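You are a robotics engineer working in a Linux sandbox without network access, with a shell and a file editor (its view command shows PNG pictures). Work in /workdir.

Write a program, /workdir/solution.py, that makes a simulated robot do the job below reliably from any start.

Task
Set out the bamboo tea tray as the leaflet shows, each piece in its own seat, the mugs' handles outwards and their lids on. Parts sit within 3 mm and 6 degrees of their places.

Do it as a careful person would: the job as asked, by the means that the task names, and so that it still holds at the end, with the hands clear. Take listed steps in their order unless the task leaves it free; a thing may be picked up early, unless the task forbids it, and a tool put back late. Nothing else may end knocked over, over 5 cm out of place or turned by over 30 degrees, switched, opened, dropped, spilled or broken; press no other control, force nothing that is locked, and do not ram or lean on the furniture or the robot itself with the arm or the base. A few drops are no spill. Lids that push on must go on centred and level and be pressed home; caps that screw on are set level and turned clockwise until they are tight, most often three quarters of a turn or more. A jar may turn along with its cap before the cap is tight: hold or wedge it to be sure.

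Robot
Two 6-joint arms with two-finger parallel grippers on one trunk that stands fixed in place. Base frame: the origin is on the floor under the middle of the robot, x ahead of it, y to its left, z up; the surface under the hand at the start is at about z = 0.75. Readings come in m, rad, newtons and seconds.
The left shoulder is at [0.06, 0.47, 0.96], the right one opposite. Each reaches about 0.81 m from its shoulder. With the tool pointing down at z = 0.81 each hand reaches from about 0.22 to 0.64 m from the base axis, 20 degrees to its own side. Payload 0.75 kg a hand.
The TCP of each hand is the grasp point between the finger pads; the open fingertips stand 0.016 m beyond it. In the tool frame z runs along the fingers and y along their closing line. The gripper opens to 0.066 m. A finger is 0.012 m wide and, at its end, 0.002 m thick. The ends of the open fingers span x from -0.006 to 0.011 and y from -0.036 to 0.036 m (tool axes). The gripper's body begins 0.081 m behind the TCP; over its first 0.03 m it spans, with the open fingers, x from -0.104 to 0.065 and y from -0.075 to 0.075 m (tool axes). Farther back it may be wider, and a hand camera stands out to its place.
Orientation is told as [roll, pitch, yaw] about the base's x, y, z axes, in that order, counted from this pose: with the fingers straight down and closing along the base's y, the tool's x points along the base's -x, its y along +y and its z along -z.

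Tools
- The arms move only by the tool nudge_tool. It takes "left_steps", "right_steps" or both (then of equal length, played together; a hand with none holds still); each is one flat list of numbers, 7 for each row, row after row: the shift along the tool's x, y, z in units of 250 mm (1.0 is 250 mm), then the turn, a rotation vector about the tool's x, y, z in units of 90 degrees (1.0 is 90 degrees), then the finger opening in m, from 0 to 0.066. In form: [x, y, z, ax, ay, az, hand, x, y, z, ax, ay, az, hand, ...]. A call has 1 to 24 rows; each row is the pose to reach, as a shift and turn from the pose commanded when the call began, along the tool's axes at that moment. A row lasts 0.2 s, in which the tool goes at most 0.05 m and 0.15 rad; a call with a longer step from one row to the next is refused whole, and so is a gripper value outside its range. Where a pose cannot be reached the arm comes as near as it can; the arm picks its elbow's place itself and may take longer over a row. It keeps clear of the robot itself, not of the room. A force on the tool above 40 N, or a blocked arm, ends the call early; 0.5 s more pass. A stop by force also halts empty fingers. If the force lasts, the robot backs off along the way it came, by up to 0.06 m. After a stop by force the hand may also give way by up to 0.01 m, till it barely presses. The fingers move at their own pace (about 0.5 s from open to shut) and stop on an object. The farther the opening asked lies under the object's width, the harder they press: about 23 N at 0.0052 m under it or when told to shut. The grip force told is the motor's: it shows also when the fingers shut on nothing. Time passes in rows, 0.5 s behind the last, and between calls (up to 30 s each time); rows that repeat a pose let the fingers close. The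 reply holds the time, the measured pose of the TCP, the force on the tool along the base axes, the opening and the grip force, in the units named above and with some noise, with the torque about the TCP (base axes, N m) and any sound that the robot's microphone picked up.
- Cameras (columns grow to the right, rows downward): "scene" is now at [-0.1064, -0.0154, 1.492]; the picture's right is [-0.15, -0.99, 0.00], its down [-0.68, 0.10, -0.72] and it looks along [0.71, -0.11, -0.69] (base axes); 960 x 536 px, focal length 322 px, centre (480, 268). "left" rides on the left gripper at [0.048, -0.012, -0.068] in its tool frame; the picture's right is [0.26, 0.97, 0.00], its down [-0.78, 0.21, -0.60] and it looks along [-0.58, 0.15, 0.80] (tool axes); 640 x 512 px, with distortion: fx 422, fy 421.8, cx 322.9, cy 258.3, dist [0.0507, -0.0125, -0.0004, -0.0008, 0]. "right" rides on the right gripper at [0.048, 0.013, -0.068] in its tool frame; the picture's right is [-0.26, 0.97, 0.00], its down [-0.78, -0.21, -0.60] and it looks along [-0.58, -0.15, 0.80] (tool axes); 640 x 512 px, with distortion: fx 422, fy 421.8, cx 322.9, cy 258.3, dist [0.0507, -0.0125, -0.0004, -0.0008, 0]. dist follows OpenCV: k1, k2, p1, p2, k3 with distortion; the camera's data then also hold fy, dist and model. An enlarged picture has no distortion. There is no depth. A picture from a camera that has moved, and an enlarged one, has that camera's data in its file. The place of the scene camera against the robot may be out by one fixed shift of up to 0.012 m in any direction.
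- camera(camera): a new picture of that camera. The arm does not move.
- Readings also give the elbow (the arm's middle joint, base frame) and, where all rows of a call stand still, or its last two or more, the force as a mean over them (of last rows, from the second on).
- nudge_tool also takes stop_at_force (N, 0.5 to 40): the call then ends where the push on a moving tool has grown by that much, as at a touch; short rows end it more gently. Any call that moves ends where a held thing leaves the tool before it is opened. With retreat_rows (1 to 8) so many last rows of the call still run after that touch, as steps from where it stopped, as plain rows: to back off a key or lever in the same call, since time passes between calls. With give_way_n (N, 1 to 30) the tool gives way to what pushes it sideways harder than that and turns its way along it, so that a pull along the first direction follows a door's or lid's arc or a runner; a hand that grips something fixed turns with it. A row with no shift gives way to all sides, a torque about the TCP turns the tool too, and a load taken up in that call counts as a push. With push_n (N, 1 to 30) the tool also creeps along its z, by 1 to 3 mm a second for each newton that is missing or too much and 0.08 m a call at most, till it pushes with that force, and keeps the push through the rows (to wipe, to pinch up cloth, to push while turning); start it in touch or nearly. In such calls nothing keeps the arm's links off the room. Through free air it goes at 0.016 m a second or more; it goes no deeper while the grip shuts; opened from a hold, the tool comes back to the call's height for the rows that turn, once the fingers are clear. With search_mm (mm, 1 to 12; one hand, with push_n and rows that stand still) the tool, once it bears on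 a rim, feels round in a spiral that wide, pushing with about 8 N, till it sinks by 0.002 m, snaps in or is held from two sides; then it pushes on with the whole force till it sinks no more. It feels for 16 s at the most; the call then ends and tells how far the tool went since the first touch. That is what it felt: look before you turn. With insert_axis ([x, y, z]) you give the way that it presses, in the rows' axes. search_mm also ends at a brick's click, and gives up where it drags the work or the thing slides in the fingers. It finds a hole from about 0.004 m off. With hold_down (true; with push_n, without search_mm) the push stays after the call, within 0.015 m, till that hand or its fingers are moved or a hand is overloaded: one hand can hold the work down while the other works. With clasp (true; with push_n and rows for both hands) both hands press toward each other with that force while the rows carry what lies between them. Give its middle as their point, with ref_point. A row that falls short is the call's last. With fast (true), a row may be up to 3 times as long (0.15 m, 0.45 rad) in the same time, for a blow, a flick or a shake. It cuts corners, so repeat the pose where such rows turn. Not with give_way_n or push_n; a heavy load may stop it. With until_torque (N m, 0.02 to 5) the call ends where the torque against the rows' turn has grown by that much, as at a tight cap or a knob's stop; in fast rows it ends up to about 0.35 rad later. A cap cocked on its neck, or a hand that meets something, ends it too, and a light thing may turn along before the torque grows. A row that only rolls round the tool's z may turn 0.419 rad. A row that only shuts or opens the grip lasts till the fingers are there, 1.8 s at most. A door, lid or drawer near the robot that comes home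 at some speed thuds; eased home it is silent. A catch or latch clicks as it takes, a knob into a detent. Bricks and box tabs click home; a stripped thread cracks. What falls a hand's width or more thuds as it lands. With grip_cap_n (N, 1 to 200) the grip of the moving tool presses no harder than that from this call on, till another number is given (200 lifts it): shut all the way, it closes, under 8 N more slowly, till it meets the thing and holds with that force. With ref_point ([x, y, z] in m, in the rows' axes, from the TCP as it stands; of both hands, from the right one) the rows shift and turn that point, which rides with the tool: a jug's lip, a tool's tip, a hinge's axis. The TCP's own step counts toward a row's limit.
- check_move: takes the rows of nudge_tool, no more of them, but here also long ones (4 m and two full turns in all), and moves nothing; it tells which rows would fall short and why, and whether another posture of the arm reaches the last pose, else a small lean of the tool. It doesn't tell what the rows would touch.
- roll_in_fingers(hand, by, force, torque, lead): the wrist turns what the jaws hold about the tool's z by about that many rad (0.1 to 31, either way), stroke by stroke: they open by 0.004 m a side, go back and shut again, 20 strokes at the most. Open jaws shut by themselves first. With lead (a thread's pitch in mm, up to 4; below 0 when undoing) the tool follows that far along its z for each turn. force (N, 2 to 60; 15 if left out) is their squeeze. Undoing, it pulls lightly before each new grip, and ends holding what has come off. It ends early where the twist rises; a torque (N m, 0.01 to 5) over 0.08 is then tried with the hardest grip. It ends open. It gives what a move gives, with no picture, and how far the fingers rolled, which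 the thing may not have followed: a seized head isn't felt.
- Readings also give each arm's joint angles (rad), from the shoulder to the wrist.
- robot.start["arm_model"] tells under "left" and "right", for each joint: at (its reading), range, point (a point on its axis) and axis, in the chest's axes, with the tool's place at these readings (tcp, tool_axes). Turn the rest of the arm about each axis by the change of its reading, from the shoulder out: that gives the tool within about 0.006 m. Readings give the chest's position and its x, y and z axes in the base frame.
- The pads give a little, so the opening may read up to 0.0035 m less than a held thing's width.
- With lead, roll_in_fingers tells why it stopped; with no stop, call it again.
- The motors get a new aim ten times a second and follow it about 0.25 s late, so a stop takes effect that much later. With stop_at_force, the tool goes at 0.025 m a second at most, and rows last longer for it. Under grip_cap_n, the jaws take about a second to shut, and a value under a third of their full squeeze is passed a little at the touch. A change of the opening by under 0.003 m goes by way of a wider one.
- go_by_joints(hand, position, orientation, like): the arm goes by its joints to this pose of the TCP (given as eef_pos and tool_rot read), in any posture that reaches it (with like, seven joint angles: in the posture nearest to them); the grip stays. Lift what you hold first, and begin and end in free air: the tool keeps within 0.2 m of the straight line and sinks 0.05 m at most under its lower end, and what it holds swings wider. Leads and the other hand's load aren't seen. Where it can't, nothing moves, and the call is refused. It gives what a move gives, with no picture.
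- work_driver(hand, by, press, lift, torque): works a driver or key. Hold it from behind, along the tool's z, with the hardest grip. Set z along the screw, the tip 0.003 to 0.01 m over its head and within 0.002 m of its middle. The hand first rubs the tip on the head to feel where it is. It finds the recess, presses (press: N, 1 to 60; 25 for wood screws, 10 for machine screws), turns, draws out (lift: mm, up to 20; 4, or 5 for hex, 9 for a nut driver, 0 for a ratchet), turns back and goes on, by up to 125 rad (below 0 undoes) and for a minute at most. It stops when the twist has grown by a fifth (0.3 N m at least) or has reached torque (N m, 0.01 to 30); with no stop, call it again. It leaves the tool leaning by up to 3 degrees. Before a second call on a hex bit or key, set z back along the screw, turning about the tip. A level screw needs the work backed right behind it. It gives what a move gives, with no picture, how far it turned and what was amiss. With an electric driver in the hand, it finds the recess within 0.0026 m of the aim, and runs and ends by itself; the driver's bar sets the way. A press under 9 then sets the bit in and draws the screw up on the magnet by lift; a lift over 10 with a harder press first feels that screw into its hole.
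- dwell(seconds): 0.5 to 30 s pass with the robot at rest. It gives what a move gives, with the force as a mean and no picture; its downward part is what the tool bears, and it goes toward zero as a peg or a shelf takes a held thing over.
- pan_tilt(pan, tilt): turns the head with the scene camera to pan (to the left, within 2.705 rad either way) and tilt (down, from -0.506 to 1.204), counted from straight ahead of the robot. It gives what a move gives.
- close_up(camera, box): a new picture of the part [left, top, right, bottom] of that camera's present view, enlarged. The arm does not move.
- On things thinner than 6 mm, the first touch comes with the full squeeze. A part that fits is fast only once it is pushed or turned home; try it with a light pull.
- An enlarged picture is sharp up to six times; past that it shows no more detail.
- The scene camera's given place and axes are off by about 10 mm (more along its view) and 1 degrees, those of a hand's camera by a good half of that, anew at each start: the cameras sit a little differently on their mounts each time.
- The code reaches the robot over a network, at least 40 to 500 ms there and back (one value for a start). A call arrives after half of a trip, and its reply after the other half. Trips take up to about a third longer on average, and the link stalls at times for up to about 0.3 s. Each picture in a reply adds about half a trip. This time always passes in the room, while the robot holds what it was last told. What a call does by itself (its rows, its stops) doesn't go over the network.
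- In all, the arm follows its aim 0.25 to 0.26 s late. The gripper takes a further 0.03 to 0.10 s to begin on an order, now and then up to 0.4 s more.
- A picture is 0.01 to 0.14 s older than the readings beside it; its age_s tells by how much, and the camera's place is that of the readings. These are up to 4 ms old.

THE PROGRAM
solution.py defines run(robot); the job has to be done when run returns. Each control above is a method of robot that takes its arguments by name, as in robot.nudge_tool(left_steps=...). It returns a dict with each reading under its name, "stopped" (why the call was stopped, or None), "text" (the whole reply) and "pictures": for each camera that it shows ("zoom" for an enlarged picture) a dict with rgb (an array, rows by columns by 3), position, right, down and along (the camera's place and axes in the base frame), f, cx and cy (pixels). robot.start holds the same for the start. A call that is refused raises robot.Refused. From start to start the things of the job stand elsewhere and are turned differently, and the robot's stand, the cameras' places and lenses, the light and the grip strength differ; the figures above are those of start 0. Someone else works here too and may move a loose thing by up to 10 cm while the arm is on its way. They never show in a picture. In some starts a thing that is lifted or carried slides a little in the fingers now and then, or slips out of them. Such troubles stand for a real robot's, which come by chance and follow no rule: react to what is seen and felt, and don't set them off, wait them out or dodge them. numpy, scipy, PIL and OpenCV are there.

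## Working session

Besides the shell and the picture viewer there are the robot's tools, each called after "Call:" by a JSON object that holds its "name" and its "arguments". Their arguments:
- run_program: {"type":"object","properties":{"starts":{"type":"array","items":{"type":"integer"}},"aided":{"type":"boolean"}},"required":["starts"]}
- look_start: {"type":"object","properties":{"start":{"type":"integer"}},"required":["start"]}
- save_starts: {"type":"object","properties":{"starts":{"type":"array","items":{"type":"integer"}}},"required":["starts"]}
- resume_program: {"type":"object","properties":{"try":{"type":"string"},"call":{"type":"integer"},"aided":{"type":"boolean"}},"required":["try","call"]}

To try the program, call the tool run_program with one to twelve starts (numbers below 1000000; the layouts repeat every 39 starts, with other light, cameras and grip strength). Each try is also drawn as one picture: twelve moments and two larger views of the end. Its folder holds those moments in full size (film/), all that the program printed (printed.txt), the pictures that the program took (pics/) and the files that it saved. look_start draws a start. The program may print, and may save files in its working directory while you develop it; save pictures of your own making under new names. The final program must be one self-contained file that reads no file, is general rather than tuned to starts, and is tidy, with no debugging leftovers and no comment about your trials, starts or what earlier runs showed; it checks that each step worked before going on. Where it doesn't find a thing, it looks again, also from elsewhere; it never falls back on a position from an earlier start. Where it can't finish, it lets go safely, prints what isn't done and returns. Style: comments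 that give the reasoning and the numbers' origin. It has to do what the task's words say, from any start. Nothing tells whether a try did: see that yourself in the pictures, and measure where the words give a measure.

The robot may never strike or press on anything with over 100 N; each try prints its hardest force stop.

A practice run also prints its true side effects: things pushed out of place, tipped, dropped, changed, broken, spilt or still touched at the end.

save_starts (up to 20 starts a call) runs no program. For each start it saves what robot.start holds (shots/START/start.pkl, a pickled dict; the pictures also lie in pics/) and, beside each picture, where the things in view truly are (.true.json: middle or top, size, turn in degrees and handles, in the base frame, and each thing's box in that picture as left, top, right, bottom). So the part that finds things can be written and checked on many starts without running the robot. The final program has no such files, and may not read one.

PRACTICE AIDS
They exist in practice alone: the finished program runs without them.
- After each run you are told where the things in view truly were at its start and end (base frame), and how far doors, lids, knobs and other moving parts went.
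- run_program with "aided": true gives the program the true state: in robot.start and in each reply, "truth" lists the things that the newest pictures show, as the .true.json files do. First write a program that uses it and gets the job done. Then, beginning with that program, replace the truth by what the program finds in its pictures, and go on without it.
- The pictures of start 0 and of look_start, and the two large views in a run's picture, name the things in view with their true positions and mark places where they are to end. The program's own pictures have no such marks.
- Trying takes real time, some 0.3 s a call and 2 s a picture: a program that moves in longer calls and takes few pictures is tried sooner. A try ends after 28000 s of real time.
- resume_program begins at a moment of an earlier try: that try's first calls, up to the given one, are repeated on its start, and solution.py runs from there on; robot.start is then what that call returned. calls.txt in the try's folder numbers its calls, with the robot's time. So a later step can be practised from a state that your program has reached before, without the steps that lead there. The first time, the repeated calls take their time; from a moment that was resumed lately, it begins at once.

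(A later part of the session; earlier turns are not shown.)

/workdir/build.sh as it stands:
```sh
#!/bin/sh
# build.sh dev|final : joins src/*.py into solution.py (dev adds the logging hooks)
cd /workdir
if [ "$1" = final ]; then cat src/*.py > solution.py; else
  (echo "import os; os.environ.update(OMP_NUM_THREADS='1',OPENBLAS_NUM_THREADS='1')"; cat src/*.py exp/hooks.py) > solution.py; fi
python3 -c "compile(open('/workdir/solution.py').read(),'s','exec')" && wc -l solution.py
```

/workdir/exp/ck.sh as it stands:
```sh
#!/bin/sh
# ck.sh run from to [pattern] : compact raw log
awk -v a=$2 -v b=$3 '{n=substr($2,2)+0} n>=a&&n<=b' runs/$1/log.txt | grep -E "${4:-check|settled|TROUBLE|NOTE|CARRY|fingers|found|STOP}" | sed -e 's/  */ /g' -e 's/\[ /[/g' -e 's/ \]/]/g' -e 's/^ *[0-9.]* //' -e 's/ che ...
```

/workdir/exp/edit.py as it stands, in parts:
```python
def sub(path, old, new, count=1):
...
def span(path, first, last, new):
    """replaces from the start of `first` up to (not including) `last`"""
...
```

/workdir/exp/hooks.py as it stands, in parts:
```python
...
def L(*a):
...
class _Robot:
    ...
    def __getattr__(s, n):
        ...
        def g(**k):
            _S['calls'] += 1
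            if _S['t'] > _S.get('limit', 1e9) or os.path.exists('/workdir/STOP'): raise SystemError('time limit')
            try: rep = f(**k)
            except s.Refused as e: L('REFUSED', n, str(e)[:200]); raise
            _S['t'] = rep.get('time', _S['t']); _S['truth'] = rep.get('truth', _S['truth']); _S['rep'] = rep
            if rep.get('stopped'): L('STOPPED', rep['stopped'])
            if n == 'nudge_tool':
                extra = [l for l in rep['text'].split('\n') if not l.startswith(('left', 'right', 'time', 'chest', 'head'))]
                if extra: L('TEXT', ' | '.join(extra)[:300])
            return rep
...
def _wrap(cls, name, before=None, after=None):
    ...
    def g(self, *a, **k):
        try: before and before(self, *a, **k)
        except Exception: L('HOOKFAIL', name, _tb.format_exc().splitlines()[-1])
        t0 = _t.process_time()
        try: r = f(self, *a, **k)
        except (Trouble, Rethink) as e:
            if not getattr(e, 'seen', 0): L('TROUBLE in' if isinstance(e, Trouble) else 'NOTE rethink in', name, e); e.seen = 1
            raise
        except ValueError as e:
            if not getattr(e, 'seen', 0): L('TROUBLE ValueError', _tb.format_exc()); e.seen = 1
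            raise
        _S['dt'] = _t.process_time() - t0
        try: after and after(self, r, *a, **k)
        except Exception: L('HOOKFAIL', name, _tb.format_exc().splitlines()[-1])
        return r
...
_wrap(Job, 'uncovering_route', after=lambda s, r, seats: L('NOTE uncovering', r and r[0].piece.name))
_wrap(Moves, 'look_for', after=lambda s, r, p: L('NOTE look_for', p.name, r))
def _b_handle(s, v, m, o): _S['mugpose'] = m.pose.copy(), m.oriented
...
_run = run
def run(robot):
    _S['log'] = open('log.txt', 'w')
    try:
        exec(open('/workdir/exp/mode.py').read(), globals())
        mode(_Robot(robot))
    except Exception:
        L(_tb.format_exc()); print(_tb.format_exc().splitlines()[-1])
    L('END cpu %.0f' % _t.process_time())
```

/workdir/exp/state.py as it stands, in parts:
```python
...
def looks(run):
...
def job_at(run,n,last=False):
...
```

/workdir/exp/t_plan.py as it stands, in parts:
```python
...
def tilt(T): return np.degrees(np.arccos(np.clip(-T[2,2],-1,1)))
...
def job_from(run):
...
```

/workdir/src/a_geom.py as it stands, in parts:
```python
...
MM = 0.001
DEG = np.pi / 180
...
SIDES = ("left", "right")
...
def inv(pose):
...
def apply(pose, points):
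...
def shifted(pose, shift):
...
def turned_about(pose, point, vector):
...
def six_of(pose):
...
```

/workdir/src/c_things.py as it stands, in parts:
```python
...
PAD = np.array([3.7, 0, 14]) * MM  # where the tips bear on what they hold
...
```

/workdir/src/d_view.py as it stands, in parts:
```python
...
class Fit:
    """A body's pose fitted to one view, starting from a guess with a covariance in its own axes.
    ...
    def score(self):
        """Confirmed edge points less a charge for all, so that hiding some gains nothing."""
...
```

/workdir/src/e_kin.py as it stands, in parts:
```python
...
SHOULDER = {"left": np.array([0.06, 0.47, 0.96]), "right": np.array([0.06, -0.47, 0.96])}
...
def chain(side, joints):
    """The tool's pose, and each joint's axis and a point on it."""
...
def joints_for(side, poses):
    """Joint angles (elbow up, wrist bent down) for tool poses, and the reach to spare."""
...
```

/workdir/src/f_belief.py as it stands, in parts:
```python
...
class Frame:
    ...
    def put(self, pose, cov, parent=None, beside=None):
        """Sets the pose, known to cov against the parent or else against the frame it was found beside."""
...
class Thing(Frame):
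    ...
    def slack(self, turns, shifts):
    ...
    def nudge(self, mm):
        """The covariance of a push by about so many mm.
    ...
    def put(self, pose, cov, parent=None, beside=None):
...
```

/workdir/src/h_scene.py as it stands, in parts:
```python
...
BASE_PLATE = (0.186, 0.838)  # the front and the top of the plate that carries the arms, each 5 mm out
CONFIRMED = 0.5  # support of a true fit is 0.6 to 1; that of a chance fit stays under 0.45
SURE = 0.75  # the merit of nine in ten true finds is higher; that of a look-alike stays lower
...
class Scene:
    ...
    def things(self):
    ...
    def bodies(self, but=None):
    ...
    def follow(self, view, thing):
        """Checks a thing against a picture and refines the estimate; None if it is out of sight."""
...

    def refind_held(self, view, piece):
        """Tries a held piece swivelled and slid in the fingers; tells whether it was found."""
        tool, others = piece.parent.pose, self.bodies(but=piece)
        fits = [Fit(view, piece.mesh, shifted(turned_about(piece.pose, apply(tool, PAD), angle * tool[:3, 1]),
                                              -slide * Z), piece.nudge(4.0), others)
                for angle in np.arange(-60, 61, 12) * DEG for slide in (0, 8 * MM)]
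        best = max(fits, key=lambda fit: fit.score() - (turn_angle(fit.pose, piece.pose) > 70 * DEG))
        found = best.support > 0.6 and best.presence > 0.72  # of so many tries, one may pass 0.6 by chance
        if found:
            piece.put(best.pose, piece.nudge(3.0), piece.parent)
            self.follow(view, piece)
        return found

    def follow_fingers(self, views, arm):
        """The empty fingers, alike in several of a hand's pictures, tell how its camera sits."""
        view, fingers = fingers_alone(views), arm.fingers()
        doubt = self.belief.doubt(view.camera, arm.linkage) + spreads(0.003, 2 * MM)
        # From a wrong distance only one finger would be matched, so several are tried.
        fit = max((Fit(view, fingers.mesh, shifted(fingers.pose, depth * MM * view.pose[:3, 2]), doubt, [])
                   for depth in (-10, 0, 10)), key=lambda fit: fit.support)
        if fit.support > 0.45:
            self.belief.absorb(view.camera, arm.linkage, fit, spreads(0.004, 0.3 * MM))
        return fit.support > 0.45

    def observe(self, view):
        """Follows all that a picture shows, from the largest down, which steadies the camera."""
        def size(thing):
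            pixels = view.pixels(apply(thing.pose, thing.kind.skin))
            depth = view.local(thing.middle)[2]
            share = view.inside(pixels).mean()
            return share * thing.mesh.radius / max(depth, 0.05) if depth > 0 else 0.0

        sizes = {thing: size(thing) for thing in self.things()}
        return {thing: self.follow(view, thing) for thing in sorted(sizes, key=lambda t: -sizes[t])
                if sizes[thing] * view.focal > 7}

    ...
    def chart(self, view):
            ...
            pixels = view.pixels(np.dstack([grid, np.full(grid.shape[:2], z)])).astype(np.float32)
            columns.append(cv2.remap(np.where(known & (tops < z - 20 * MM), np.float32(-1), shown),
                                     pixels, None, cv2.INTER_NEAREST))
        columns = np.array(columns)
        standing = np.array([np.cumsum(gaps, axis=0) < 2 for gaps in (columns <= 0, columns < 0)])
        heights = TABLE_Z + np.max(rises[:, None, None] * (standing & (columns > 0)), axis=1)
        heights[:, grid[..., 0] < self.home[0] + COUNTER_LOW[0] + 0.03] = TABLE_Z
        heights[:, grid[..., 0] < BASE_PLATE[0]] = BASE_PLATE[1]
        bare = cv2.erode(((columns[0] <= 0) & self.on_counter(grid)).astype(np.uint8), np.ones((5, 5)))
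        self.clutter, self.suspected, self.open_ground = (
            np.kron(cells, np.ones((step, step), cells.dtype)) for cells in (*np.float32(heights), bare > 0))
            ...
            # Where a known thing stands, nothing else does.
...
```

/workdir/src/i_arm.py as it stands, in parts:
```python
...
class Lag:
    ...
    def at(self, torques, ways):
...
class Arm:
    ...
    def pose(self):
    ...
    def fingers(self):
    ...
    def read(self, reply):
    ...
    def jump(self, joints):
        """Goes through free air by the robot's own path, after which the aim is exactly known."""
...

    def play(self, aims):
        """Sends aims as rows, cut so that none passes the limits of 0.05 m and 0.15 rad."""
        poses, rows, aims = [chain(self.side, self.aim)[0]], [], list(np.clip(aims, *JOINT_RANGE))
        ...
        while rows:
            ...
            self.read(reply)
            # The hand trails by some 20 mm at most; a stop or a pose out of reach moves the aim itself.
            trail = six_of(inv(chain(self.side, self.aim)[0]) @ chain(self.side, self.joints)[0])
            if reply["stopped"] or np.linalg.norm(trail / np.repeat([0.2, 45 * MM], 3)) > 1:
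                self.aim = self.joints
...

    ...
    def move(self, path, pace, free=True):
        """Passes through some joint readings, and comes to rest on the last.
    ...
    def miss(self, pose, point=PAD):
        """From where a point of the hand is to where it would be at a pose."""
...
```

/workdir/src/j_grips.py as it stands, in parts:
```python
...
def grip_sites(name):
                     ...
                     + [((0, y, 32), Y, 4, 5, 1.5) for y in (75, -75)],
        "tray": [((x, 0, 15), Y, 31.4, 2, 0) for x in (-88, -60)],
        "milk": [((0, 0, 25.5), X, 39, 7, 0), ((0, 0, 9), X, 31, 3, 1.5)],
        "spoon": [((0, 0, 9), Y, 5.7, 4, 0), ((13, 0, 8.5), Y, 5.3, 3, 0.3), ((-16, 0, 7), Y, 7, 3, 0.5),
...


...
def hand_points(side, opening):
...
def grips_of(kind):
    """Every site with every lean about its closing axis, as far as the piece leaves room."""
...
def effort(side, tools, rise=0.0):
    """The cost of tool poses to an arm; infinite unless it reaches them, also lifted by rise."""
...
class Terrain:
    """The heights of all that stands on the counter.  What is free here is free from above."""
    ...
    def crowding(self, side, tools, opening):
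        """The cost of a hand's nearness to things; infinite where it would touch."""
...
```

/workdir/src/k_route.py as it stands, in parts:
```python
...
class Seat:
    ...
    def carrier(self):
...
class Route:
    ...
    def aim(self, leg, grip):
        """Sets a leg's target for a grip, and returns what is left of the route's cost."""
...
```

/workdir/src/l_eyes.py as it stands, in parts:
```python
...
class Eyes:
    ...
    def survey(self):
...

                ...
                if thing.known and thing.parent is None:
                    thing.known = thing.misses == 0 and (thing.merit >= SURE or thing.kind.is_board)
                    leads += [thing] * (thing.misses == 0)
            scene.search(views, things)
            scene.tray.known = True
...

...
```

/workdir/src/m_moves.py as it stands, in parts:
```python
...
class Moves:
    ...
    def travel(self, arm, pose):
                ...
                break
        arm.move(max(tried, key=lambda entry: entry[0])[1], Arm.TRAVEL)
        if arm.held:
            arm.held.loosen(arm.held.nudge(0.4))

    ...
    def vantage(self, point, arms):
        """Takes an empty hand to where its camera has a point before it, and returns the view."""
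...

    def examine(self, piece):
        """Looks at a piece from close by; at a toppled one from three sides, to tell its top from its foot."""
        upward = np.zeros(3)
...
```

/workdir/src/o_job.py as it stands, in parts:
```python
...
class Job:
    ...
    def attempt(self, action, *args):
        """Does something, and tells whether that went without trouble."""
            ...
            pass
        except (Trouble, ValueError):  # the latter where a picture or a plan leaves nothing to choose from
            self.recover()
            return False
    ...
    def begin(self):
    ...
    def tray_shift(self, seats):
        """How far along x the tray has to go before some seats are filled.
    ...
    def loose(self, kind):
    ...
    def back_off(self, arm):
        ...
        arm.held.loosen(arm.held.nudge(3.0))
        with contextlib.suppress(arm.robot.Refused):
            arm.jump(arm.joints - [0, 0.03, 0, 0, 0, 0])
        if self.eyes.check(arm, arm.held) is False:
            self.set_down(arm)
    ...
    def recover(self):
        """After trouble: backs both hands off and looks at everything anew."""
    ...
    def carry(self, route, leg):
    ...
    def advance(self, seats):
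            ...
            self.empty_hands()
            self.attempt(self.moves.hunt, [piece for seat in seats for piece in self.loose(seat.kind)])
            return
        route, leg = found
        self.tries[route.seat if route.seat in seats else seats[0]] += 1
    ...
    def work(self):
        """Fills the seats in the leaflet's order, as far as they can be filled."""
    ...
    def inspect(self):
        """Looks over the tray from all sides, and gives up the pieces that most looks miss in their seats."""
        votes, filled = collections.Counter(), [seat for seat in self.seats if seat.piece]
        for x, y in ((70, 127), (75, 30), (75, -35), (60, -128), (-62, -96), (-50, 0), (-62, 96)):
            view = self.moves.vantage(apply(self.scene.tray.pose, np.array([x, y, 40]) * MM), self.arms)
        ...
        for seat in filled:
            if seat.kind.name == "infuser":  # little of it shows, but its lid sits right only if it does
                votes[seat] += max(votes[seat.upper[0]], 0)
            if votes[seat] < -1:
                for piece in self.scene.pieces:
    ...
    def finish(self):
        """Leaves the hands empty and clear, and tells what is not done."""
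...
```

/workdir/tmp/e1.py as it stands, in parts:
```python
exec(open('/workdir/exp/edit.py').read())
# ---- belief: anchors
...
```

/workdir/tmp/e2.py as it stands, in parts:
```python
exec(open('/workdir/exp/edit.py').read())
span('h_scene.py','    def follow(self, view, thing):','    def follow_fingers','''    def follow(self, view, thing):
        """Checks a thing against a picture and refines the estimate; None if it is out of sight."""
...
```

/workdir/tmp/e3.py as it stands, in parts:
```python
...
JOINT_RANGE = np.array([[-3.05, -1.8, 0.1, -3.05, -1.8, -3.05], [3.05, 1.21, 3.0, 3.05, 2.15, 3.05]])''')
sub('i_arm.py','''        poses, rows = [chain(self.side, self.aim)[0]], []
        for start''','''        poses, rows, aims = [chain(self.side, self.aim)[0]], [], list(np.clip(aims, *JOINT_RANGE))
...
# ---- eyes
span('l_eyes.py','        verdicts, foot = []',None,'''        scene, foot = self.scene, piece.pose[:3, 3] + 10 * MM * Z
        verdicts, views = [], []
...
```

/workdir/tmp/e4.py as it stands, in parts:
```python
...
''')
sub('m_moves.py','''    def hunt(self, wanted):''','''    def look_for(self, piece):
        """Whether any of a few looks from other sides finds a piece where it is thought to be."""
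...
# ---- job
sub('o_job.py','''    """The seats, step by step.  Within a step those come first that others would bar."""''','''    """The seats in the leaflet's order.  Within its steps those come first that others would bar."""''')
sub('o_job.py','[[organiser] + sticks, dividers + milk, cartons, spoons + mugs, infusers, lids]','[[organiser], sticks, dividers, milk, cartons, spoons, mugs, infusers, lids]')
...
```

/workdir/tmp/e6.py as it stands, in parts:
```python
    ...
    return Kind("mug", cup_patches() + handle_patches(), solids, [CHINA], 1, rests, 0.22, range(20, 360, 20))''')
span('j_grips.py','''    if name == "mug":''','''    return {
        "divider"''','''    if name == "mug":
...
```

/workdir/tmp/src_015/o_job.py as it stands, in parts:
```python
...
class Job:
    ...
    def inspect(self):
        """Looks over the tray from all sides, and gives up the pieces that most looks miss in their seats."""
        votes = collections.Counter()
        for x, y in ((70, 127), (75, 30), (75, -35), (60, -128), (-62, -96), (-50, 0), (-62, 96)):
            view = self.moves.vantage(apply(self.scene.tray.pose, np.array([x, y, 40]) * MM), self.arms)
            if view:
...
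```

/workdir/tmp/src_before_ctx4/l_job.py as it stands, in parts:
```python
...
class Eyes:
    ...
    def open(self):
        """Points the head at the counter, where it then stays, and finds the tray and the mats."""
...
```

```bash
cd /workdir && sh exp/ck.sh 020_start23 598 626 "move|TROUBLE|CARRY|found|fingers|NOTE"; cat > tmp/t21.py <<'E'
exec(open('/workdir/exp/state.py').read())
import glob
np.set_printoptions(precision=2,suppress=True,linewidth=200)
for run,ns in (('020_start23',(602,604,606,608)),('020_start38',(721,723,725,728))):
    Ls=looks(run)
    for n in ns:
        if n in Ls:
            d=Ls[n]; side=d['tag'].split('_')[1]
            a=[x for x in d['arms'] if x[0]==side][0]
            pts=apply(a[1],hand_points(side,0.066))
            print(run,d['tag'],a[1][:3,3],'z',a[1][:3,2],'q',joints_for(side,a[1])[0],'minx',pts[:,0].min().round(3),'lowest over plate',pts[pts[:,0]<0.2][:,2].min(initial=9).round(3), 'wrist',a[3][4])
# all looks: wrist horizontal distance from shoulder, and elbow joint
rows=[]
for f in sorted(glob.glob('/workdir/runs/020_*/looks.pkl')+glob.glob('/workdir/runs/018_*/looks.pkl')):
    run=f.split('/')[-2]
    for n,d in looks(run).items():
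        side=d['tag'].split('_')[1]
        if side in SIDES:
            a=[x for x in d['arms'] if x[0]==side][0]
            pts=apply(a[1],hand_points(side,0.066))
            q=joints_for(side,a[1])[0]
            rows.append((run,n,q,np.linalg.norm((pts-SHOULDER[side])[:,:2],axis=1).min(),pts[pts[:,0]<0.2][:,2].min(initial=9),a[1][:3,3]))
for key in (lambda r:-r[2][2],lambda r:r[3],lambda r:r[4]):
    print()
    for r in sorted(rows,key=key)[:10]: print(r[0],r[1],r[2],round(r[3],3),round(r[4],3),r[5])
E
python3 tmp/t21.py
```

```text
c601 found milk 0.83 [218.5 -430.4 768.1] tilt 83 
c602 NOTE hunt []
c603 move r pace 30.0 miss [-5.7 -1.9 -15.7] dq [18.7 -15.2 60.1 0.8 -53.9 6.8] F [5.4 3.7 2.4] w 65.7
c604 NOTE ends milk 0.35 
c605 move r pace 30.0 miss [-7.6 1.1 -13.6] dq [13.9 -6.1 51.9 0.7 -41.2 10.3] F [-2.5 0.9 0.2] w 65.7
c606 found milk 0.78 [219.8 -431.2 765.4] tilt 83 
c606 NOTE ends milk 0.36 
c607 move r pace 30.0 miss [-8.6 0.5 -15.5] dq [21.5 4.4 55.2 4.9 -52.7 15.] F [1.1 1.5 3.2] w 65.7
c608 NOTE ends milk 0.45 
c608 CARRY milk [219.6 -431.7 766.6] tilt 83 seat [32. -128.3 6.] right cost 5.5 w39 pad[0. 3.6 26.8] lean 27>31 relay [363.2 -54.7 780.3] cpu 115
c609 move r pace 30.0 miss [-7.1 1. -14.6] dq [9.7 37.7 32.2 6.7 -67.7 -4.4] F [-2.1 0.3 -0.8] w 49.1
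c612 move r pace 10.0 miss [-6.3 0.8 -13.] dq [6.7 37.1 26.2 9.7 -65. -13.] F [2.3 -1. -2.4] w 49.1
c614 move r pace 10.0 miss [-3.9 0.3 -11.] dq [3.8 28.2 22.3 6.7 -59.9 -7.3] F [-0.9 0.5 -3.4] w 49.1
c615 move r pace 10.0 miss [-3.8 0.8 -9.9] dq [6.6 21.2 24. 6.7 -59.1 -4.4] F [3.6 1.5 -3.8] w 49.1
c616 move r pace 3.8 miss [-1.6 1. -10.2] dq [3.6 24.8 18.3 9.8 -62.6 -4.7] F [2.5 1. -4.9] w 49.1
c616 TROUBLE in pick the right hand was held up
c617 move r pace 10.0 miss [-6.3 0.3 -13.5] dq [5.1 30.4 32.4 4.6 -59.1 -3.8] F [1.8 -0.1 -0.2] w 49.1
c618 move r pace 30.0 miss [-6.9 -0.6 -14.2] dq [-9.7 -30.4 68.9 3. -32.2 -10.9] F [-1.4 -1.5 0.2] w 49.1
c623 CARRY milk [219.5 -431.5 766.5] tilt 83 seat [32. -128.3 6.] right cost 6.1 w39 pad[0. 3.6 26.8] lean 30>31 relay [326.7 -38.9 780.3] cpu 124
c626 move r pace 30.0 miss [5.2 -0.5 2.7] dq [-12.7 -12.8 -8. -2.3 4.2 -4.5] F [-1.3 -0.4 -3.7] w 49.1
020_start23 604_right [ 0.15 -0.41  0.92] z [ 0.04 -0.02 -1.  ] q [ 0.66 -0.87  2.7  -0.04  1.29  0.59] minx 0.073 lowest over plate 0.903 wrist [ 0.14 -0.41  1.12]
020_start23 606_right [ 0.2  -0.48  0.93] z [-0.01 -0.13 -0.99] q [ 0.13 -0.68  2.6  -0.13  1.25 -1.12] minx 0.116 lowest over plate 0.911 wrist [ 0.2  -0.45  1.12]
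020_start23 608_right [ 0.18 -0.41  0.93] z [-0.14  0.01 -0.99] q [ 0.35 -0.59  2.55  0.06  1.32  0.34] minx 0.123 lowest over plate 0.914 wrist [ 0.21 -0.41  1.13]
020_start38 723_left [0.17 0.42 0.92] z [-0.02  0.01 -1.  ] q [-0.45 -0.72  2.66 -0.    1.22  0.51] minx 0.095 lowest over plate 0.898 wrist [0.17 0.41 1.12]
020_start38 725_left [0.19 0.44 0.91] z [ 0.02  0.01 -1.  ] q [-0.28 -0.69  2.67  0.02  1.15 -0.79] minx 0.126 lowest over plate 0.894 wrist [0.18 0.43 1.11]
020_start38 728_left [0.25 0.27 0.92] z [-0.07  0.12 -0.99] q [-0.83 -0.05  2.12  0.04  1.21  1.  ] minx 0.178 lowest over plate 0.952 wrist [0.27 0.24 1.12]

020_start23 604 [ 0.66 -0.87  2.7  -0.04  1.29  0.59] 0.05 0.903 [ 0.15 -0.41  0.92]
020_start38 725 [-0.28 -0.69  2.67  0.02  1.15 -0.79] 0.069 0.894 [0.19 0.44 0.91]
020_start38 723 [-0.45 -0.72  2.66 -0.    1.22  0.51] 0.051 0.898 [0.17 0.42 0.92]
020_start34 488 [ 0.34 -0.59  2.62 -0.1   1.11  0.35] 0.086 0.888 [ 0.21 -0.44  0.91]
020_start23 606 [ 0.13 -0.68  2.6  -0.13  1.25 -1.12] 0.056 0.911 [ 0.2  -0.48  0.93]
018_start21 547 [ 0.1  -0.53  2.58 -0.    1.09 -0.88] 0.098 0.894 [ 0.23 -0.45  0.91]
018_start21 549 [ 0.56 -0.5   2.57 -0.06  1.1   0.46] 0.108 0.89 [ 0.21 -0.39  0.91]
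020_start23 608 [ 0.35 -0.59  2.55  0.06  1.32  0.34] 0.084 0.914 [ 0.18 -0.41  0.93]
020_start34 490 [-0.05 -0.5   2.55  0.18  1.14  0.31] 0.115 0.912 [ 0.23 -0.45  0.92]
020_start34 492 [ 0.33 -0.46  2.54 -0.02  1.09  0.77] 0.114 0.911 [ 0.23 -0.42  0.91]

020_start23 604 [ 0.66 -0.87  2.7  -0.04  1.29  0.59] 0.05 0.903 [ 0.15 -0.41  0.92]
020_start38 723 [-0.45 -0.72  2.66 -0.    1.22  0.51] 0.051 0.898 [0.17 0.42 0.92]
020_start23 606 [ 0.13 -0.68  2.6  -0.13  1.25 -1.12] 0.056 0.911 [ 0.2  -0.48  0.93]
020_start38 725 [-0.28 -0.69  2.67  0.02  1.15 -0.79] 0.069 0.894 [0.19 0.44 0.91]
020_start23 608 [ 0.35 -0.59  2.55  0.06  1.32  0.34] 0.084 0.914 [ 0.18 -0.41  0.93]
020_start34 488 [ 0.34 -0.59  2.62 -0.1   1.11  0.35] 0.086 0.888 [ 0.21 -0.44  0.91]
018_start21 547 [ 0.1  -0.53  2.58 -0.    1.09 -0.88] 0.098 0.894 [ 0.23 -0.45  0.91]
020_start23 630 [ 0.36  0.24  2.48 -0.05  0.95 -2.7 ] 0.106 0.769 [ 0.21 -0.42  0.79]
020_start23 628 [ 0.37  0.14  2.47 -0.05  1.07 -2.7 ] 0.107 0.795 [ 0.2  -0.42  0.82]
018_start21 549 [ 0.56 -0.5   2.57 -0.06  1.1   0.46] 0.108 0.89 [ 0.21 -0.39  0.91]

020_start23 630 [ 0.36  0.24  2.48 -0.05  0.95 -2.7 ] 0.106 0.769 [ 0.21 -0.42  0.79]
020_start23 628 [ 0.37  0.14  2.47 -0.05  1.07 -2.7 ] 0.107 0.795 [ 0.2  -0.42  0.82]
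018_start21 873 [-0.62  0.13  2.49 -0.11  0.6  -1.84] 0.158 0.795 [0.24 0.32 0.79]
018_start21 871 [-0.63  0.1   2.49 -0.1   0.62 -1.85] 0.156 0.796 [0.24 0.32 0.8 ]
018_start31 654 [-0.73  0.21  2.37 -0.12  0.64 -2.26] 0.186 0.814 [0.25 0.28 0.79]
018_start31 652 [-0.73  0.17  2.37 -0.11  0.67 -2.26] 0.186 0.823 [0.25 0.28 0.8 ]
018_start25 755 [-1.1   0.66  1.53 -0.12  1.02  0.78] 0.398 0.824 [0.25 0.05 0.79]
020_start34 345 [ 1.    0.36  2.33 -1.68  0.71 -0.62] 0.238 0.828 [ 0.37 -0.23  0.82]
018_start25 753 [-1.1   0.65  1.52 -0.12  1.04  0.78] 0.399 0.832 [0.25 0.05 0.8 ]
020_start34 343 [ 1.    0.31  2.33 -1.63  0.7  -0.69] 0.238 0.841 [ 0.37 -0.23  0.84]
```

```bash
cd /workdir && cat > tmp/e21.py <<'E'
exec(open('/workdir/exp/edit.py').read())
sub('l_eyes.py','''                    thing.known = thing.misses == 0 and (thing.merit >= SURE or thing.kind.is_board)
                    leads += [thing] * (thing.misses == 0)
''','''                    thing.known = not thing.misses and (thing.merit >= SURE or thing.kind.is_board)
                    if not thing.misses:
                        leads.append(thing)
''')
sub('j_grips.py','''        "tray": [((x, 0, 15), Y, 31.4, 2, 0) for x in (-88, -60)],
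''','''        # The fingers may slide along the tray's rib, but not past the grooves' near end at x = -114.
        "tray": [((x, 0, 15), Y, 31.4, depth, cost)
                 for x, depth, cost in ((-104, 3, 0), (-104, 2, 0.3), (-88, 2, 1), (-60, 2, 2))],
''')
# covered infusers
sub('h_scene.py','''        sizes = {thing: size(thing) for thing in self.things()}
''','''        sizes = {thing: size(thing) for thing in self.things() if not self.is_covered(thing)}
''')
sub('h_scene.py','''    def observe(self, view):
''','''    def is_covered(self, thing):
        """Under its lid so little of an infuser shows that a fit would lead its estimate astray."""
        return thing.name == "infuser" and any(piece.parent is thing for piece in self.pieces)

    def observe(self, view):
''')
span('h_scene.py','    def refind_held(self','    def follow_fingers(','''    def find_among(self, view, piece, poses, prior, parent):
        """Tries a piece in some poses on what carries it; tells whether it was found."""
        others = self.bodies(but=piece)
        best = max((Fit(view, piece.mesh, pose, prior, others) for pose in poses),
                   key=lambda fit: fit.score() - (np.linalg.norm(fit.offset[:3]) > 25 * DEG))
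        found = best.support > 0.6 and best.presence > 0.72  # of so many tries, one may pass 0.6 by chance
        if found:
            piece.put(best.pose, prior / 2, parent)
            self.follow(view, piece)
        return found

    def refind_held(self, view, piece):
        """Tries a held piece swivelled and slid in the fingers."""
        tool = piece.parent.pose
        poses = [shifted(turned_about(piece.pose, apply(tool, PAD), angle * tool[:3, 1]), -slide * Z)
                 for angle in np.arange(-60, 61, 12) * DEG for slide in (0, 8 * MM)]
        return self.find_among(view, piece, poses, piece.nudge(4.0), piece.parent)

''')
sub('o_job.py','''        votes, filled = collections.Counter(), [seat for seat in self.seats if seat.piece]
''','''        votes = collections.Counter()
        filled = [seat for seat in self.seats if seat.piece and not self.scene.is_covered(seat.piece)]
''')
sub('o_job.py','''            if seat.kind.name == "infuser":  # little of it shows, but its lid sits right only if it does
                votes[seat] += max(votes[seat.upper[0]], 0)
''','')
sub('o_job.py','''            self.attempt(self.moves.hunt, [piece for seat in seats for piece in self.loose(seat.kind)])
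            return
''','''            wanted = [(seat, piece) for seat in seats for piece in self.loose(seat.kind)]
            if not any(self.moves.seek_in(seat, piece) for seat, piece in wanted
                       if piece.handled and not piece.known):
                self.attempt(self.moves.hunt, list(dict.fromkeys(piece for _, piece in wanted)))
            return
''')
sub('m_moves.py','''    def examine(self, piece):
''','''    def seek_in(self, seat, piece):
        """Whether a lost piece is in a seat or stuck on its way in, where no search would find it."""
        for _ in range(2):
            view = self.vantage(apply(seat.pose(), piece.mesh.middle), self.scene.arms)
            if view:
                self.scene.observe(view)
                poses = [shifted(seat.pose(), height * Z) for height in np.arange(0, seat.depth + MM, 5 * MM)]
                if self.scene.find_among(view, piece, poses, piece.slack(4 * DEG, 3 * MM), seat.carrier()):
                    return True
        return False

    def examine(self, piece):
''')
# the arms' own bases, and a lost aim
sub('h_scene.py','''CONFIRMED = 0.5''','''ARM_BASE = (0.08, 1.03)  # how near to a shoulder's upright axis the robot lets a hand come, and how high
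CONFIRMED = 0.5''')
sub('h_scene.py','''        bare = cv2.erode(''','''        for shoulder in SHOULDER.values():
            heights[:, np.linalg.norm(grid - shoulder[:2], axis=-1) < ARM_BASE[0]] = ARM_BASE[1]
        bare = cv2.erode(''')
sub('i_arm.py','''            # The hand trails by some 20 mm at most; a stop or a pose out of reach moves the aim itself.
            trail = six_of(inv(chain(self.side, self.aim)[0]) @ chain(self.side, self.joints)[0])
''','''            # Beyond its sag, the hand trails by some 25 mm at most.  A stop moves the aim to the hand.
            sagged = self.aim + self.lag.at(self.linkage.torques, np.zeros(6))
            trail = six_of(inv(chain(self.side, sagged)[0]) @ chain(self.side, self.joints)[0])
''')
sub('i_arm.py','''    def play(self, aims):
''','''    def hop(self):
        """Makes the aim known without going far: the shoulder rises by about as much as it sags."""
        with contextlib.suppress(self.robot.Refused):
            self.jump(self.joints - [0, 0.03, 0, 0, 0, 0])

    def play(self, aims):
''')
sub('o_job.py','''        with contextlib.suppress(arm.robot.Refused):
            arm.jump(arm.joints - [0, 0.03, 0, 0, 0, 0])
''','''        arm.hop()
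''')
sub('m_moves.py','''        arm.move(max(tried, key=lambda entry: entry[0])[1], Arm.TRAVEL)
''','''        path = max(tried, key=lambda entry: entry[0])[1]
        arm.move(path, Arm.TRAVEL)
        # It arrives within 9 mm, unless the robot has cut a row short and thereby moved the aim.
        if np.linalg.norm(arm.miss(arm.linkage.at(path[-1])[0])) > 12 * MM:
            arm.hop()
''')
E
python3 tmp/e21.py && ./build.sh dev && grep -n "\] \* (\|) \* \[" src/*.py | head -20; cat exp/t_plan.py | head -60; cat tmp/t19.py
```

```text
3603 solution.py
src/c_mesh.py:141:        ridge = np.sum(self.normals[faces[:, 0]] * (middles[:, 1] - middles[:, 0]), axis=1) < 0
src/c_things.py:184:        return at_height(circle(0, 0, scale, 28) * [20, 12.9] + [42, 0], z)
src/d_view.py:153:    points = ends[edge, 0] + part[:, None] * (ends[edge, 1] - ends[edge, 0])
src/h_scene.py:40:    facing = unit(lines[0].mean(axis=1) * [1, 1, 0]) @ unit(apply(inv(piece.pose), view.pose[:3, 3]))
src/h_scene.py:292:        heights = TABLE_Z + np.max(rises[:, None, None] * (standing & (columns > 0)), axis=1)
src/j_grips.py:75:    corners = [(np.array(pair) + half * Y) * [1, sign, 1] for pair in blocks for sign in (1, -1)]
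src/j_grips.py:76:    corners += HAND_BLOCKS + [np.array(CAMERA_BLOCK) * [1, 1 if side == "right" else -1, 1]]
src/k_route.py:44:        core = middle + (self.kind.skin - middle) * [0.8, 0.8, 1]
src/k_route.py:153:            ways = [7 * X, 7 * Y] + [16 * Z] * swivels + [20 * X, 20 * Y] * (light and stage > 1)
src/o_job.py:204:        shifts = self.rng.normal(0, 0.14, (count, 3)) * [1, 1, 0]
# t_plan.py run... : plays the whole job on the surveyed scene, by teleporting, and prints the routes
exec(open('/workdir/exp/dev.py').read(),globals()); src(*sorted(f[:-3] for f in os.listdir('/workdir/src') if f.endswith('.py')))
cv2.setNumThreads(1); np.set_printoptions(precision=0,suppress=True,linewidth=200)
def tilt(T): return np.degrees(np.arccos(np.clip(-T[2,2],-1,1)))
def legtext(l): return '%s%.1f w%.0f %.0f>%.0f%s'%(l.side[0].upper(),l.cost,l.width*1e3,tilt(l.gripped@l.grip),tilt(l.target@l.grip),(' H '+legtext(l.taker)) if l.taker else (' d%.0f'%(l.drop*1e3) if l.drop else '') if l.seated else ' relay')
def scene_from(run):
    f='/workdir/runs/%s/calibrated.pkl'%run
    d=pickle.load(open(f if os.path.exists(f) and os.environ.get('CAL') else '/workdir/runs/%s/survey.pkl'%run,'rb'))
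    f='/workdir/shots/%s/pics/000_scene.true.json'%run.split('start')[1]; sh=np.zeros(3)
    if os.path.exists(f) and not os.environ.get('CAL'):
        T=json.load(open(f)); T=T if isinstance(T,list) else T['things']; sh=(np.array([t for t in T if 'bamboo' in t['name']][0]['centre'])-d['things'][0][2][:3,3])*[1,1,0]
    sc=Scene(); sc.home=d['home']+sh; sc.clutter,sc.suspected,sc.open_ground=(np.roll(np.kron(x,np.ones((3,3),x.dtype)),np.round(sh[:2]/0.002).astype(int),(0,1)) for x in (d['clutter'],d.get('suspected',d['clutter']),d['ground']))
    for t,(n,k,p) in zip(sc.boards+sc.pieces,d['things']):
        if k: t.put(shifted(p,sh),np.eye(6)*1e-8); t.merit=1
        if k and n=='mug' and p[2,2]<0 and '14' in run[-2:]: t.put(pose_of(Rotation.from_matrix(np.array([[0.59,-0.36,-0.72],[0.37,0.92,-0.16],[0.72,-0.17,0.68]]).T).as_matrix(),[0.666,0.128,0.7705]),np.eye(6)*1e-8)
    if sc.home[0]>=0.47 and not os.environ.get('CAL'): sc.tray.local[0,3]-=min(0.04,sc.home[0]-0.44)
    return sc
def job_from(run):
    job=Job.__new__(Job); job.scene=sc=scene_from(run); job.steps=leaflet(sc.tray); job.seats=[s for st in job.steps for s in st]; job.rng=np.random.default_rng(0); job.arms=[]; return job
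if __name__=='__main__':
  ims=[]
  for run in sys.argv[1:]:
    job=job_from(run); sc=job.scene; sc.tray.local[0,3]-=float(os.environ.get('PULL',0))*MM; out=[]; t0=time.time(); dead=set(); worst=[]; print('==',run,sc.home[:2]*1e3)
    for k in range(60):
        job.review()
        seats=next(filter(None,[[s for s in st if not s.piece and s.carrier() and s not in dead] for st in job.steps]),None)
        if not seats: break
        f=job.next_route(seats) or job.next_route(seats)
        if not f:
            t1=time.time(); f=job.clearing_route(seats)
            if f:
                print('  CLEAR',f[0].piece.name,'for',seats[0].kind.name,legtext(f[1]),'%.0fs'%(time.time()-t1))
                for s in job.seats:
                    if s.piece is f[0].piece: s.piece=None
        if not f:
            out.append('NONE '+str([s.kind.name for s in seats])); dead|=set(seats)
            for s in seats:
                for p in sc.pieces:
                    if p.kind is s.kind and p not in [x.piece for x in job.seats]:
                        if not p.known: print('  unknown',p.name); continue
                        r=Route(sc,p,s,job.rng); g=r.grips; st=p.pose@r.likes
                        print('  ',p.name,p.middle*1e3,'tilt %.0f'%np.degrees(np.arccos(p.pose[2,2])),'seat',s.pose()[:3,3]*1e3,*['%s pick %d/%d seat %d/%d'%(side[0],np.isfinite(r.rate(side,g,st,0.04)).sum(),np.isfinite(effort(side,st[:,None]@g.poses,0.04)).sum(),np.isfinite(r.to_seat(side,g)).sum(),np.isfinite(effort(side,r.goals[:,None]@g.poses,s.depth+0.015)).sum()) for side in SIDES])
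            h=Terrain(sc).levels[:,0].reshape(Terrain.SHAPE)[125:475,100:800][::-1,::-1]; im=cv2.applyColorMap(np.uint8(np.clip((h-0.75)*1700,0,255)),cv2.COLORMAP_TURBO); cv2.putText(im,run,(3,14),0,0.5,(255,255,255))
            if len(dead)==len(seats): ims.append(im)
            continue
        r,l=f; worst.append((round(l.cost,1),r.piece.name)); out.append(r.piece.name[:3]+':'+legtext(l)); l=l.taker or l
        r.piece.put(l.target,np.eye(6)*1e-8,r.seat.carrier() if l.seated else None)
    print('  legs',len(worst),'worst',[(float(a),b) for a,b in sorted(worst)[::-1][:5]],'%.0fs'%(time.time()-t0))
    if os.environ.get('V'): print(' | '.join(out),'%.0fs'%(time.time()-t0))
  if ims: sheet('/workdir/tmp/%s.png'%os.environ.get('OUT','a'),ims,1500)
exec(open('/workdir/exp/state.py').read())
ims=[]
for run in ('018_start27','018_start30'):
    d=pickle.load(open('/workdir/runs/%s/last_survey.pkl'%run,'rb'))
    job=job_from(run); sc=job.scene
    for t,(nm,k,p) in zip(sc.boards+sc.pieces,d['things']):
        if k: t.put(p,np.eye(6)*1e-8); t.merit=1
        else: t.known=False
    f=sorted(glob.glob('/workdir/runs/%s/pics/*_scene.png'%run))[-1]
    sc.camera.put(d['cam'],np.eye(6)*1e-8)
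    old=np.kron(d['suspected'],np.ones((3,3)))
    t0=time.time(); sc.chart(View(load(f),sc.camera)); print(run,f,'%.1fs'%(time.time()-t0))
    for h in (old,sc.suspected,sc.clutter):
        ims.append(cv2.applyColorMap(np.uint8(np.clip((h[125:475,200:700][::-1,::-1]-0.75)*900,0,255)),cv2.COLORMAP_TURBO))
    r=Route(sc,sc.pieces[14],job.seats[3],job.rng); print([len(r.offers(s)[0]) for s in SIDES])
sheet('/workdir/tmp/a.png',ims,1520)
for run in ('019_start63','019_start44'):
    os.environ['CAL']=''
    job=job_from(run); sc=job.scene; sc.tray.local[0,3]=sc.home[0]; sc.arms=[]
    d=pickle.load(open('/workdir/runs/%s/survey.pkl'%run,'rb')); job.slid=0
    job.recover=lambda:None
    def carry(route,leg):
        print('  carry',route.piece.name,route.piece.middle*1e3,legtext(leg),(leg.taker or leg).target[:3,3]*1e3); route.piece.put((leg.taker or leg).target,np.eye(6)*1e-8); return True
    def slide(sh): print('  slide %.0f'%(sh*1e3)); sc.tray.local[0,3]+=sh
    job.carry=carry; job.slide_tray=slide
    for seats in (job.steps[0],job.steps[5]):
        for k in range(6):
            sh=job.tray_shift(seats); t0=time.time()
            if sh: job.bring_tray(sh); print(run,'%.0f %.1fs'%(sh*1e3,time.time()-t0))
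```

```bash
cd /workdir && cat > tmp/e22.py <<'E'
exec(open('/workdir/exp/edit.py').read())
sub('o_job.py','''        except (Trouble, ValueError):  # the latter where a picture or a plan leaves nothing to choose from
''','''        except Exception:  # besides Trouble, a picture or a plan may leave nothing to reckon with
''')
span('o_job.py','def run(robot):',None,'''def run(robot):
    job = Job(robot)
    try:
        job.begin()
        for _ in range(3):
            job.work()
            if job.attempt(job.inspect) and all(seat.piece for seat in job.seats):
                break
            job.tries.clear()
    except Trouble as trouble:
        print(f"Stopped: {trouble}.")
    finally:
        job.finish()
''')
sub('o_job.py','''            if found:
                return self.carry(*found) and self.recover()
''','''            if found:
                if self.carry(*found):
                    self.recover()
                return
''')
sub('exp/hooks.py','''        except ValueError as e:
''','''        except SystemExit: raise
        except Exception as e:
''')
sub('exp/hooks.py',"raise SystemError('time limit')","raise SystemExit('time limit')")
sub('exp/hooks.py','''    except Exception:
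        L(_tb.format_exc()); print''','''    except BaseException:
        L(_tb.format_exc()); print''')
sub('exp/hooks.py',"_wrap(Moves, 'look_for',","_wrap(Moves, 'seek_in', after=lambda s, r, st, p: L('NOTE seek_in', p.name, r))\n_wrap(Arm, 'hop', before=lambda a: L('NOTE hop', a.side, a.pose[:3, 3] * 1e3))\n_wrap(Moves, 'look_for',")
E
python3 tmp/e22.py && ./build.sh dev && cat > tmp/t22.py <<'E'
exec(open('/workdir/exp/state.py').read())
import glob
np.set_printoptions(precision=1)
for f in sorted(glob.glob('/workdir/runs/020_*/calibrated.pkl')+glob.glob('/workdir/runs/018_*/calibrated.pkl')+glob.glob('/workdir/runs/019_*/calibrated.pkl')):
    run=f.split('/')[-2]
    job=job_from(run); sc=job.scene; job.slid=0; tray=sc.tray
    shift=job.tray_shift(job.steps[0])
    if not shift: continue
    terrain=Terrain(sc); grips=grips_of(tray.kind); tools=tray.pose@grips.poses
    costs=np.array([effort(side,tools,40*MM)+effort(side,shifted(tools,shift*X),40*MM)+terrain.crowding(side,tools,grips.openings[0])+grips.costs for side in SIDES])
    s,i=np.unravel_index(np.argmin(costs),costs.shape)
    print(run,'%.0f'%(shift*1e3),s,'%.1f'%costs.min(),grips.costs[i],apply(grips.poses[i],PAD)*1e3,'%.0f'%tilt(tools[i]))
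for run,n in (('020_start32',985),('020_start102',1000)):
    job=job_at(run,n,True); sc=job.scene; tray=sc.tray; shift=0.04
    terrain=Terrain(sc); grips=grips_of(tray.kind); tools=tray.pose@grips.poses
    costs=np.array([effort(side,tools,40*MM)+effort(side,shifted(tools,shift*X),40*MM)+terrain.crowding(side,tools,grips.openings[0])+grips.costs for side in SIDES])
    s,i=np.unravel_index(np.argmin(costs),costs.shape)
    print(run,'%.0f'%(shift*1e3),s,'%.1f'%costs.min(),grips.costs[i],apply(grips.poses[i],PAD)*1e3,'%.0f'%tilt(tools[i]))
E
python3 tmp/t22.py; grep -h "tray asked\|in slide_tray" runs/020_*/log.txt runs/018_*/log.txt | cut -c1-100; grep -n "SPOON_GROOVES" -A3 src/c_things.py | head -30
```

```text
3608 solution.py
018_start24 -54 0 2.3 1.0 [-88.2   0.   16.2] 10
018_start27 -45 1 2.9 0.3 [-104.4    0.    16.1] 20
018_start30 -52 0 1.3 1.0 [-88.    0.   16.2] 0
019_start44 -39 0 1.4 0.3 [-104.     0.    16.2] 0
019_start63 -40 0 1.3 1.0 [-88.    0.   16.2] 0
020_start102 -93 0 1.8 0.3 [-104.2    0.    16.2] 10
020_start27 -40 1 1.6 0.0 [-104.     0.    15.2] 10
020_start32 -84 0 2.4 0.3 [-104.4    0.    16.1] 20
020_start33 -40 1 1.3 1.0 [-88.    0.   16.2] 0
020_start36 -40 0 1.4 0.3 [-104.     0.    16.2] 0
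020_start37 -40 0 1.4 0.3 [-104.     0.    16.2] 0
020_start69 -40 0 1.4 0.3 [-104.     0.    16.2] 0
020_start83 -90 0 1.5 0.0 [-104.     0.    15.2] 0
020_start32 40 0 1.7 0.3 [-104.2    0.    16.2] 10
020_start102 40 0 1.4 0.0 [-104.     0.    15.2] 0
 142.5 c71 NOTE tray asked -93 slid 0 [2.2 0.5 0. ]
 210.9 c101 NOTE tray asked -93 slid -83 [-80.7   5.3   0.1]
 256.4 c127 NOTE tray asked -10 slid -90 [-88.1   8.4   0.1]
2074.5 c1057 NOTE tray asked 50 slid -48 [-44.3   2.6   0.1]
2119.2 c1083 NOTE tray asked 8 slid -45 [-42.    2.1   0.1]
 128.0 c59 TROUBLE in slide_tray the tray is not where it should be
 141.9 c68 NOTE tray asked -40 slid -18 [-17.5   4.4   0.1]
 200.3 c96 NOTE tray asked -22 slid -36 [-35.7   7.7   0.1]
 178.1 c80 NOTE tray asked -84 slid -79 [-78.2   5.7   0. ]
1665.9 c987 TROUBLE in slide_tray the tray is not where it should be
1682.7 c996 NOTE tray asked 39 slid -59 [-58.9  -0.3   0.1]
1730.3 c1022 NOTE tray asked 19 slid -50 [-49.5  -5.2   0.3]
1787.4 c1052 NOTE tray asked 10 slid -44 [-43.9  -8.7   0.4]
 119.6 c62 NOTE tray asked -40 slid -2 [-2.3  0.1  0.1]
 158.6 c81 TROUBLE in slide_tray the tray is not where it should be
  File "solution.py", line 3190, in slide_tray
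 103.9 c46 TROUBLE in slide_tray the tray is not where it should be
  File "solution.py", line 3173, in slide_tray
 107.2 c46 TROUBLE in slide_tray the tray is not where it should be
  File "solution.py", line 3173, in slide_tray
 123.2 c65 NOTE tray asked -40 slid -37 [-35.9   3.2   0.1]
 187.3 c75 NOTE tray asked -90 slid 0 [ 1.5 -0.2 -0. ]
 246.3 c92 NOTE tray asked -90 slid 0 [ 1.3 -0.7 -0. ]
 324.0 c122 NOTE tray asked -90 slid 0 [ 1.2 -0.3 -0. ]
 400.1 c152 NOTE tray asked -90 slid -79 [-78.1   3.6  -0. ]
 466.8 c178 NOTE tray asked -11 slid -84 [-82.7   4.8   0.1]
2977.0 c1318 TROUBLE in slide_tray the tray is not where it should be
  File "solution.py", line 3190, in slide_tray
22:SPOON_GROOVES = (24, -24)
23-DIVIDER_GROOVES = (25, -25)
24-RACK_HOLES = [(-114.5, y) for y in (75, 25, -25, -75)]
25-DIVIDER_SLOTS = [(-34.5, 90), (-34.5, 40)]
--
94:               + [(groove + [0, y], 11) for y in SPOON_GROOVES]
95-               + [(oblong(*ORGANISER_POCKET, 44, 156), 6)])
96-    patches = slab(oblong(0, 0, 240, 340, 12), 0, TRAY_TOP, BAMBOO, pockets, 19.3)
97-    patches += slab(oblong(70, 127, 84, 70, 4), TRAY_TOP, BLOCK_TOP, BAMBOO,
```

```bash
cd /workdir && cat > tmp/e23.py <<'E'
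exec(open('/workdir/exp/edit.py').read())
sub('j_grips.py','((-104, 3, 0), (-104, 2, 0.3), (-88, 2, 1), (-60, 2, 2))','((-104, 3, 0), (-102, 2, 0.3), (-88, 2, 2), (-60, 2, 3))')
sub('exp/t_plan.py','''    for t,(n,k,p) in zip(sc.boards+sc.pieces,d['things']):
''','''    g=Terrain.CORNER+Terrain.CELL*np.moveaxis(np.indices(Terrain.SHAPE),0,-1)
    for s in SHOULDER.values():
        m=np.linalg.norm(g-s[:2],axis=-1)<ARM_BASE[0]; sc.clutter[m]=sc.suspected[m]=ARM_BASE[1]
    for t,(n,k,p) in zip(sc.boards+sc.pieces,d['things']):
''')
E
python3 tmp/e23.py; python3 tmp/t22.py; (CAL=1 OUT=b python3 exp/t_plan.py 020_start38 020_start23 020_start35 & CAL=1 PULL=40 python3 exp/t_plan.py 020_start33 020_start36 020_start37; wait); W=150 sh exp/sum.sh 020_start38 | tail -12
```

```text
018_start24 -54 0 3.3 2.0 [-88.2   0.   16.2] 10
018_start27 -45 1 2.9 0.3 [-102.4    0.    16.1] 20
018_start30 -52 0 1.4 0.3 [-102.     0.    16.2] 0
019_start44 -39 0 1.4 0.3 [-102.     0.    16.2] 0
019_start63 -40 0 1.4 0.3 [-102.     0.    16.2] 0
020_start102 -93 0 1.8 0.0 [-104.     0.    15.2] 10
020_start27 -40 1 1.6 0.0 [-104.     0.    15.2] 10
020_start32 -84 0 2.4 0.3 [-102.4    0.    16.1] 20
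020_start33 -40 1 0.6 0.3 [-102.     0.    16.2] 0
020_start36 -40 0 1.4 0.3 [-102.     0.    16.2] 0
020_start37 -40 0 1.4 0.3 [-102.     0.    16.2] 0
020_start69 -40 0 1.4 0.3 [-102.     0.    16.2] 0
020_start83 -90 0 1.5 0.0 [-104.     0.    15.2] 0
020_start32 40 0 1.7 0.0 [-104.     0.    15.2] 10
020_start102 40 0 1.4 0.0 [-104.     0.    15.2] 0
== 020_start38 [390.  53.]
   spoon [ 594. -289.  765.] tilt 166 seat [339.  30. 761.] l pick 0/0 seat 27/145 r pick 0/111 seat 23/121
  legs 20 worst [(8.2, 'spoon'), (5.0, 'coffee stick'), (4.6, 'sugar stick'), (3.9, 'divider'), (1.9, 'red carton')] 11s
== 020_start23 [440.  -1.]
  legs 22 worst [(5.5, 'milk'), (5.1, 'spoon'), (5.1, 'coffee stick'), (3.1, 'sugar stick'), (2.1, 'coffee stick')] 11s
== 020_start35 [494. -83.]
  legs 23 worst [(3.8, 'mug'), (3.1, 'spoon'), (3.1, 'spoon'), (3.0, 'coffee stick'), (2.9, 'infuser')] 6s
== 020_start33 [538. -93.]
  legs 22 worst [(4.2, 'spoon'), (4.0, 'mug'), (4.0, 'mug'), (3.3, 'infuser'), (3.0, 'coffee stick')] 8s
== 020_start36 [496.  51.]
  CLEAR mug for spoon L2.0 w5 30>30 relay 2s
  legs 22 worst [(5.7, 'divider'), (5.1, 'coffee stick'), (5.1, 'coffee stick'), (5.0, 'sugar stick'), (4.8, 'organiser')] 15s
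== 020_start37 [490.  53.]
  legs 22 worst [(9.1, 'red carton'), (5.7, 'divider'), (5.1, 'coffee stick'), (5.1, 'coffee stick'), (5.0, 'sugar stick')] 17s
c337 sugar stick [250 -287 800] R4 w12 60>60 seat drop 8 @1p
c379 divider [332 -173 783] R3 w34 40>40 seat drop 16 @2p
c432 plan NO ROUTE ['divider']
c448 divider [333 -224 781] tilt 1 R0 w4 40>40 @1p
c489 milk [330 -351 771] R0 w39 10>10 @1p
c523 milk [331 -281 771] tilt 1 R0 w39 1>0 @1p
c556 red carton [411 -264 790] R1 w27 50>50 @1p
c611 yellow carton [411 -342 790] R0 w27 40>40 @1p
c658 plan NO ROUTE ['green carton']
c729 TROUBLE in move the Larm did not follow
TypeError:can't multiply sequence by non-int of type 'numpy.bool'
c736 END
```

View /workdir/tmp/b.png

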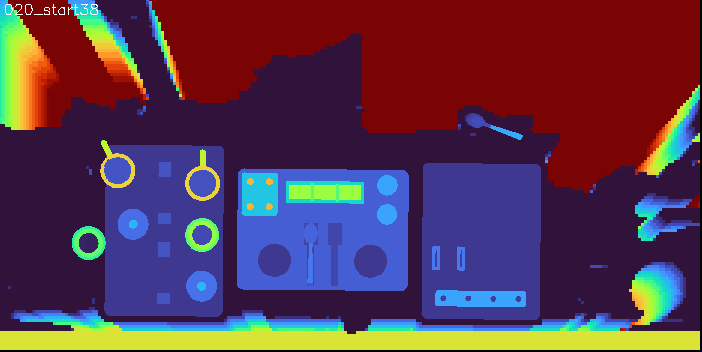

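Call:
{"name": "look_start", "arguments": {"start": 38}}

```text
time: 0.0
left_eef_pos: [0.3088, 0.1737, 1.0798]
left_tool_rot: [0.009, 0.007, -0.002]
left_wrist_force: [1.1, 0.3, -0.7]
left_torque: [0.02, 0.02, 0.01]
left_width: 0.066
left_grip_force: 0.0
left_joint angles: [0.873, 0.105, 0.0, 1.375, 0.0, 1.674, 0.871]
left_elbow: [0.1172, 0.4005, 1.2528]
right_eef_pos: [0.341, -0.0954, 1.0252]
right_tool_rot: [-0.012, 0.007, 0.0]
right_wrist_force: [-0.3, 1.1, -0.4]
right_torque: [-0.02, 0.01, -0.04]
right_width: 0.0658
right_grip_force: 0.1
right_joint angles: [0.927, 0.398, 0.0, 1.133, 0.0, 1.623, 0.927]
right_elbow: [0.1642, -0.3347, 1.2144]
chest position: [0.0001, -0.0, 0.96]
chest axes: [[1.0, 0.0, 0.0], [0.0, 1.0, 0.0], [0.0, 0.0, 1.0]]
head pan, tilt: [0.25, 0.946]
pictures: runs/021_start38/pics/000_scene.png, runs/021_start38/pics/000_right.png, runs/021_start38/pics/000_left.png
```

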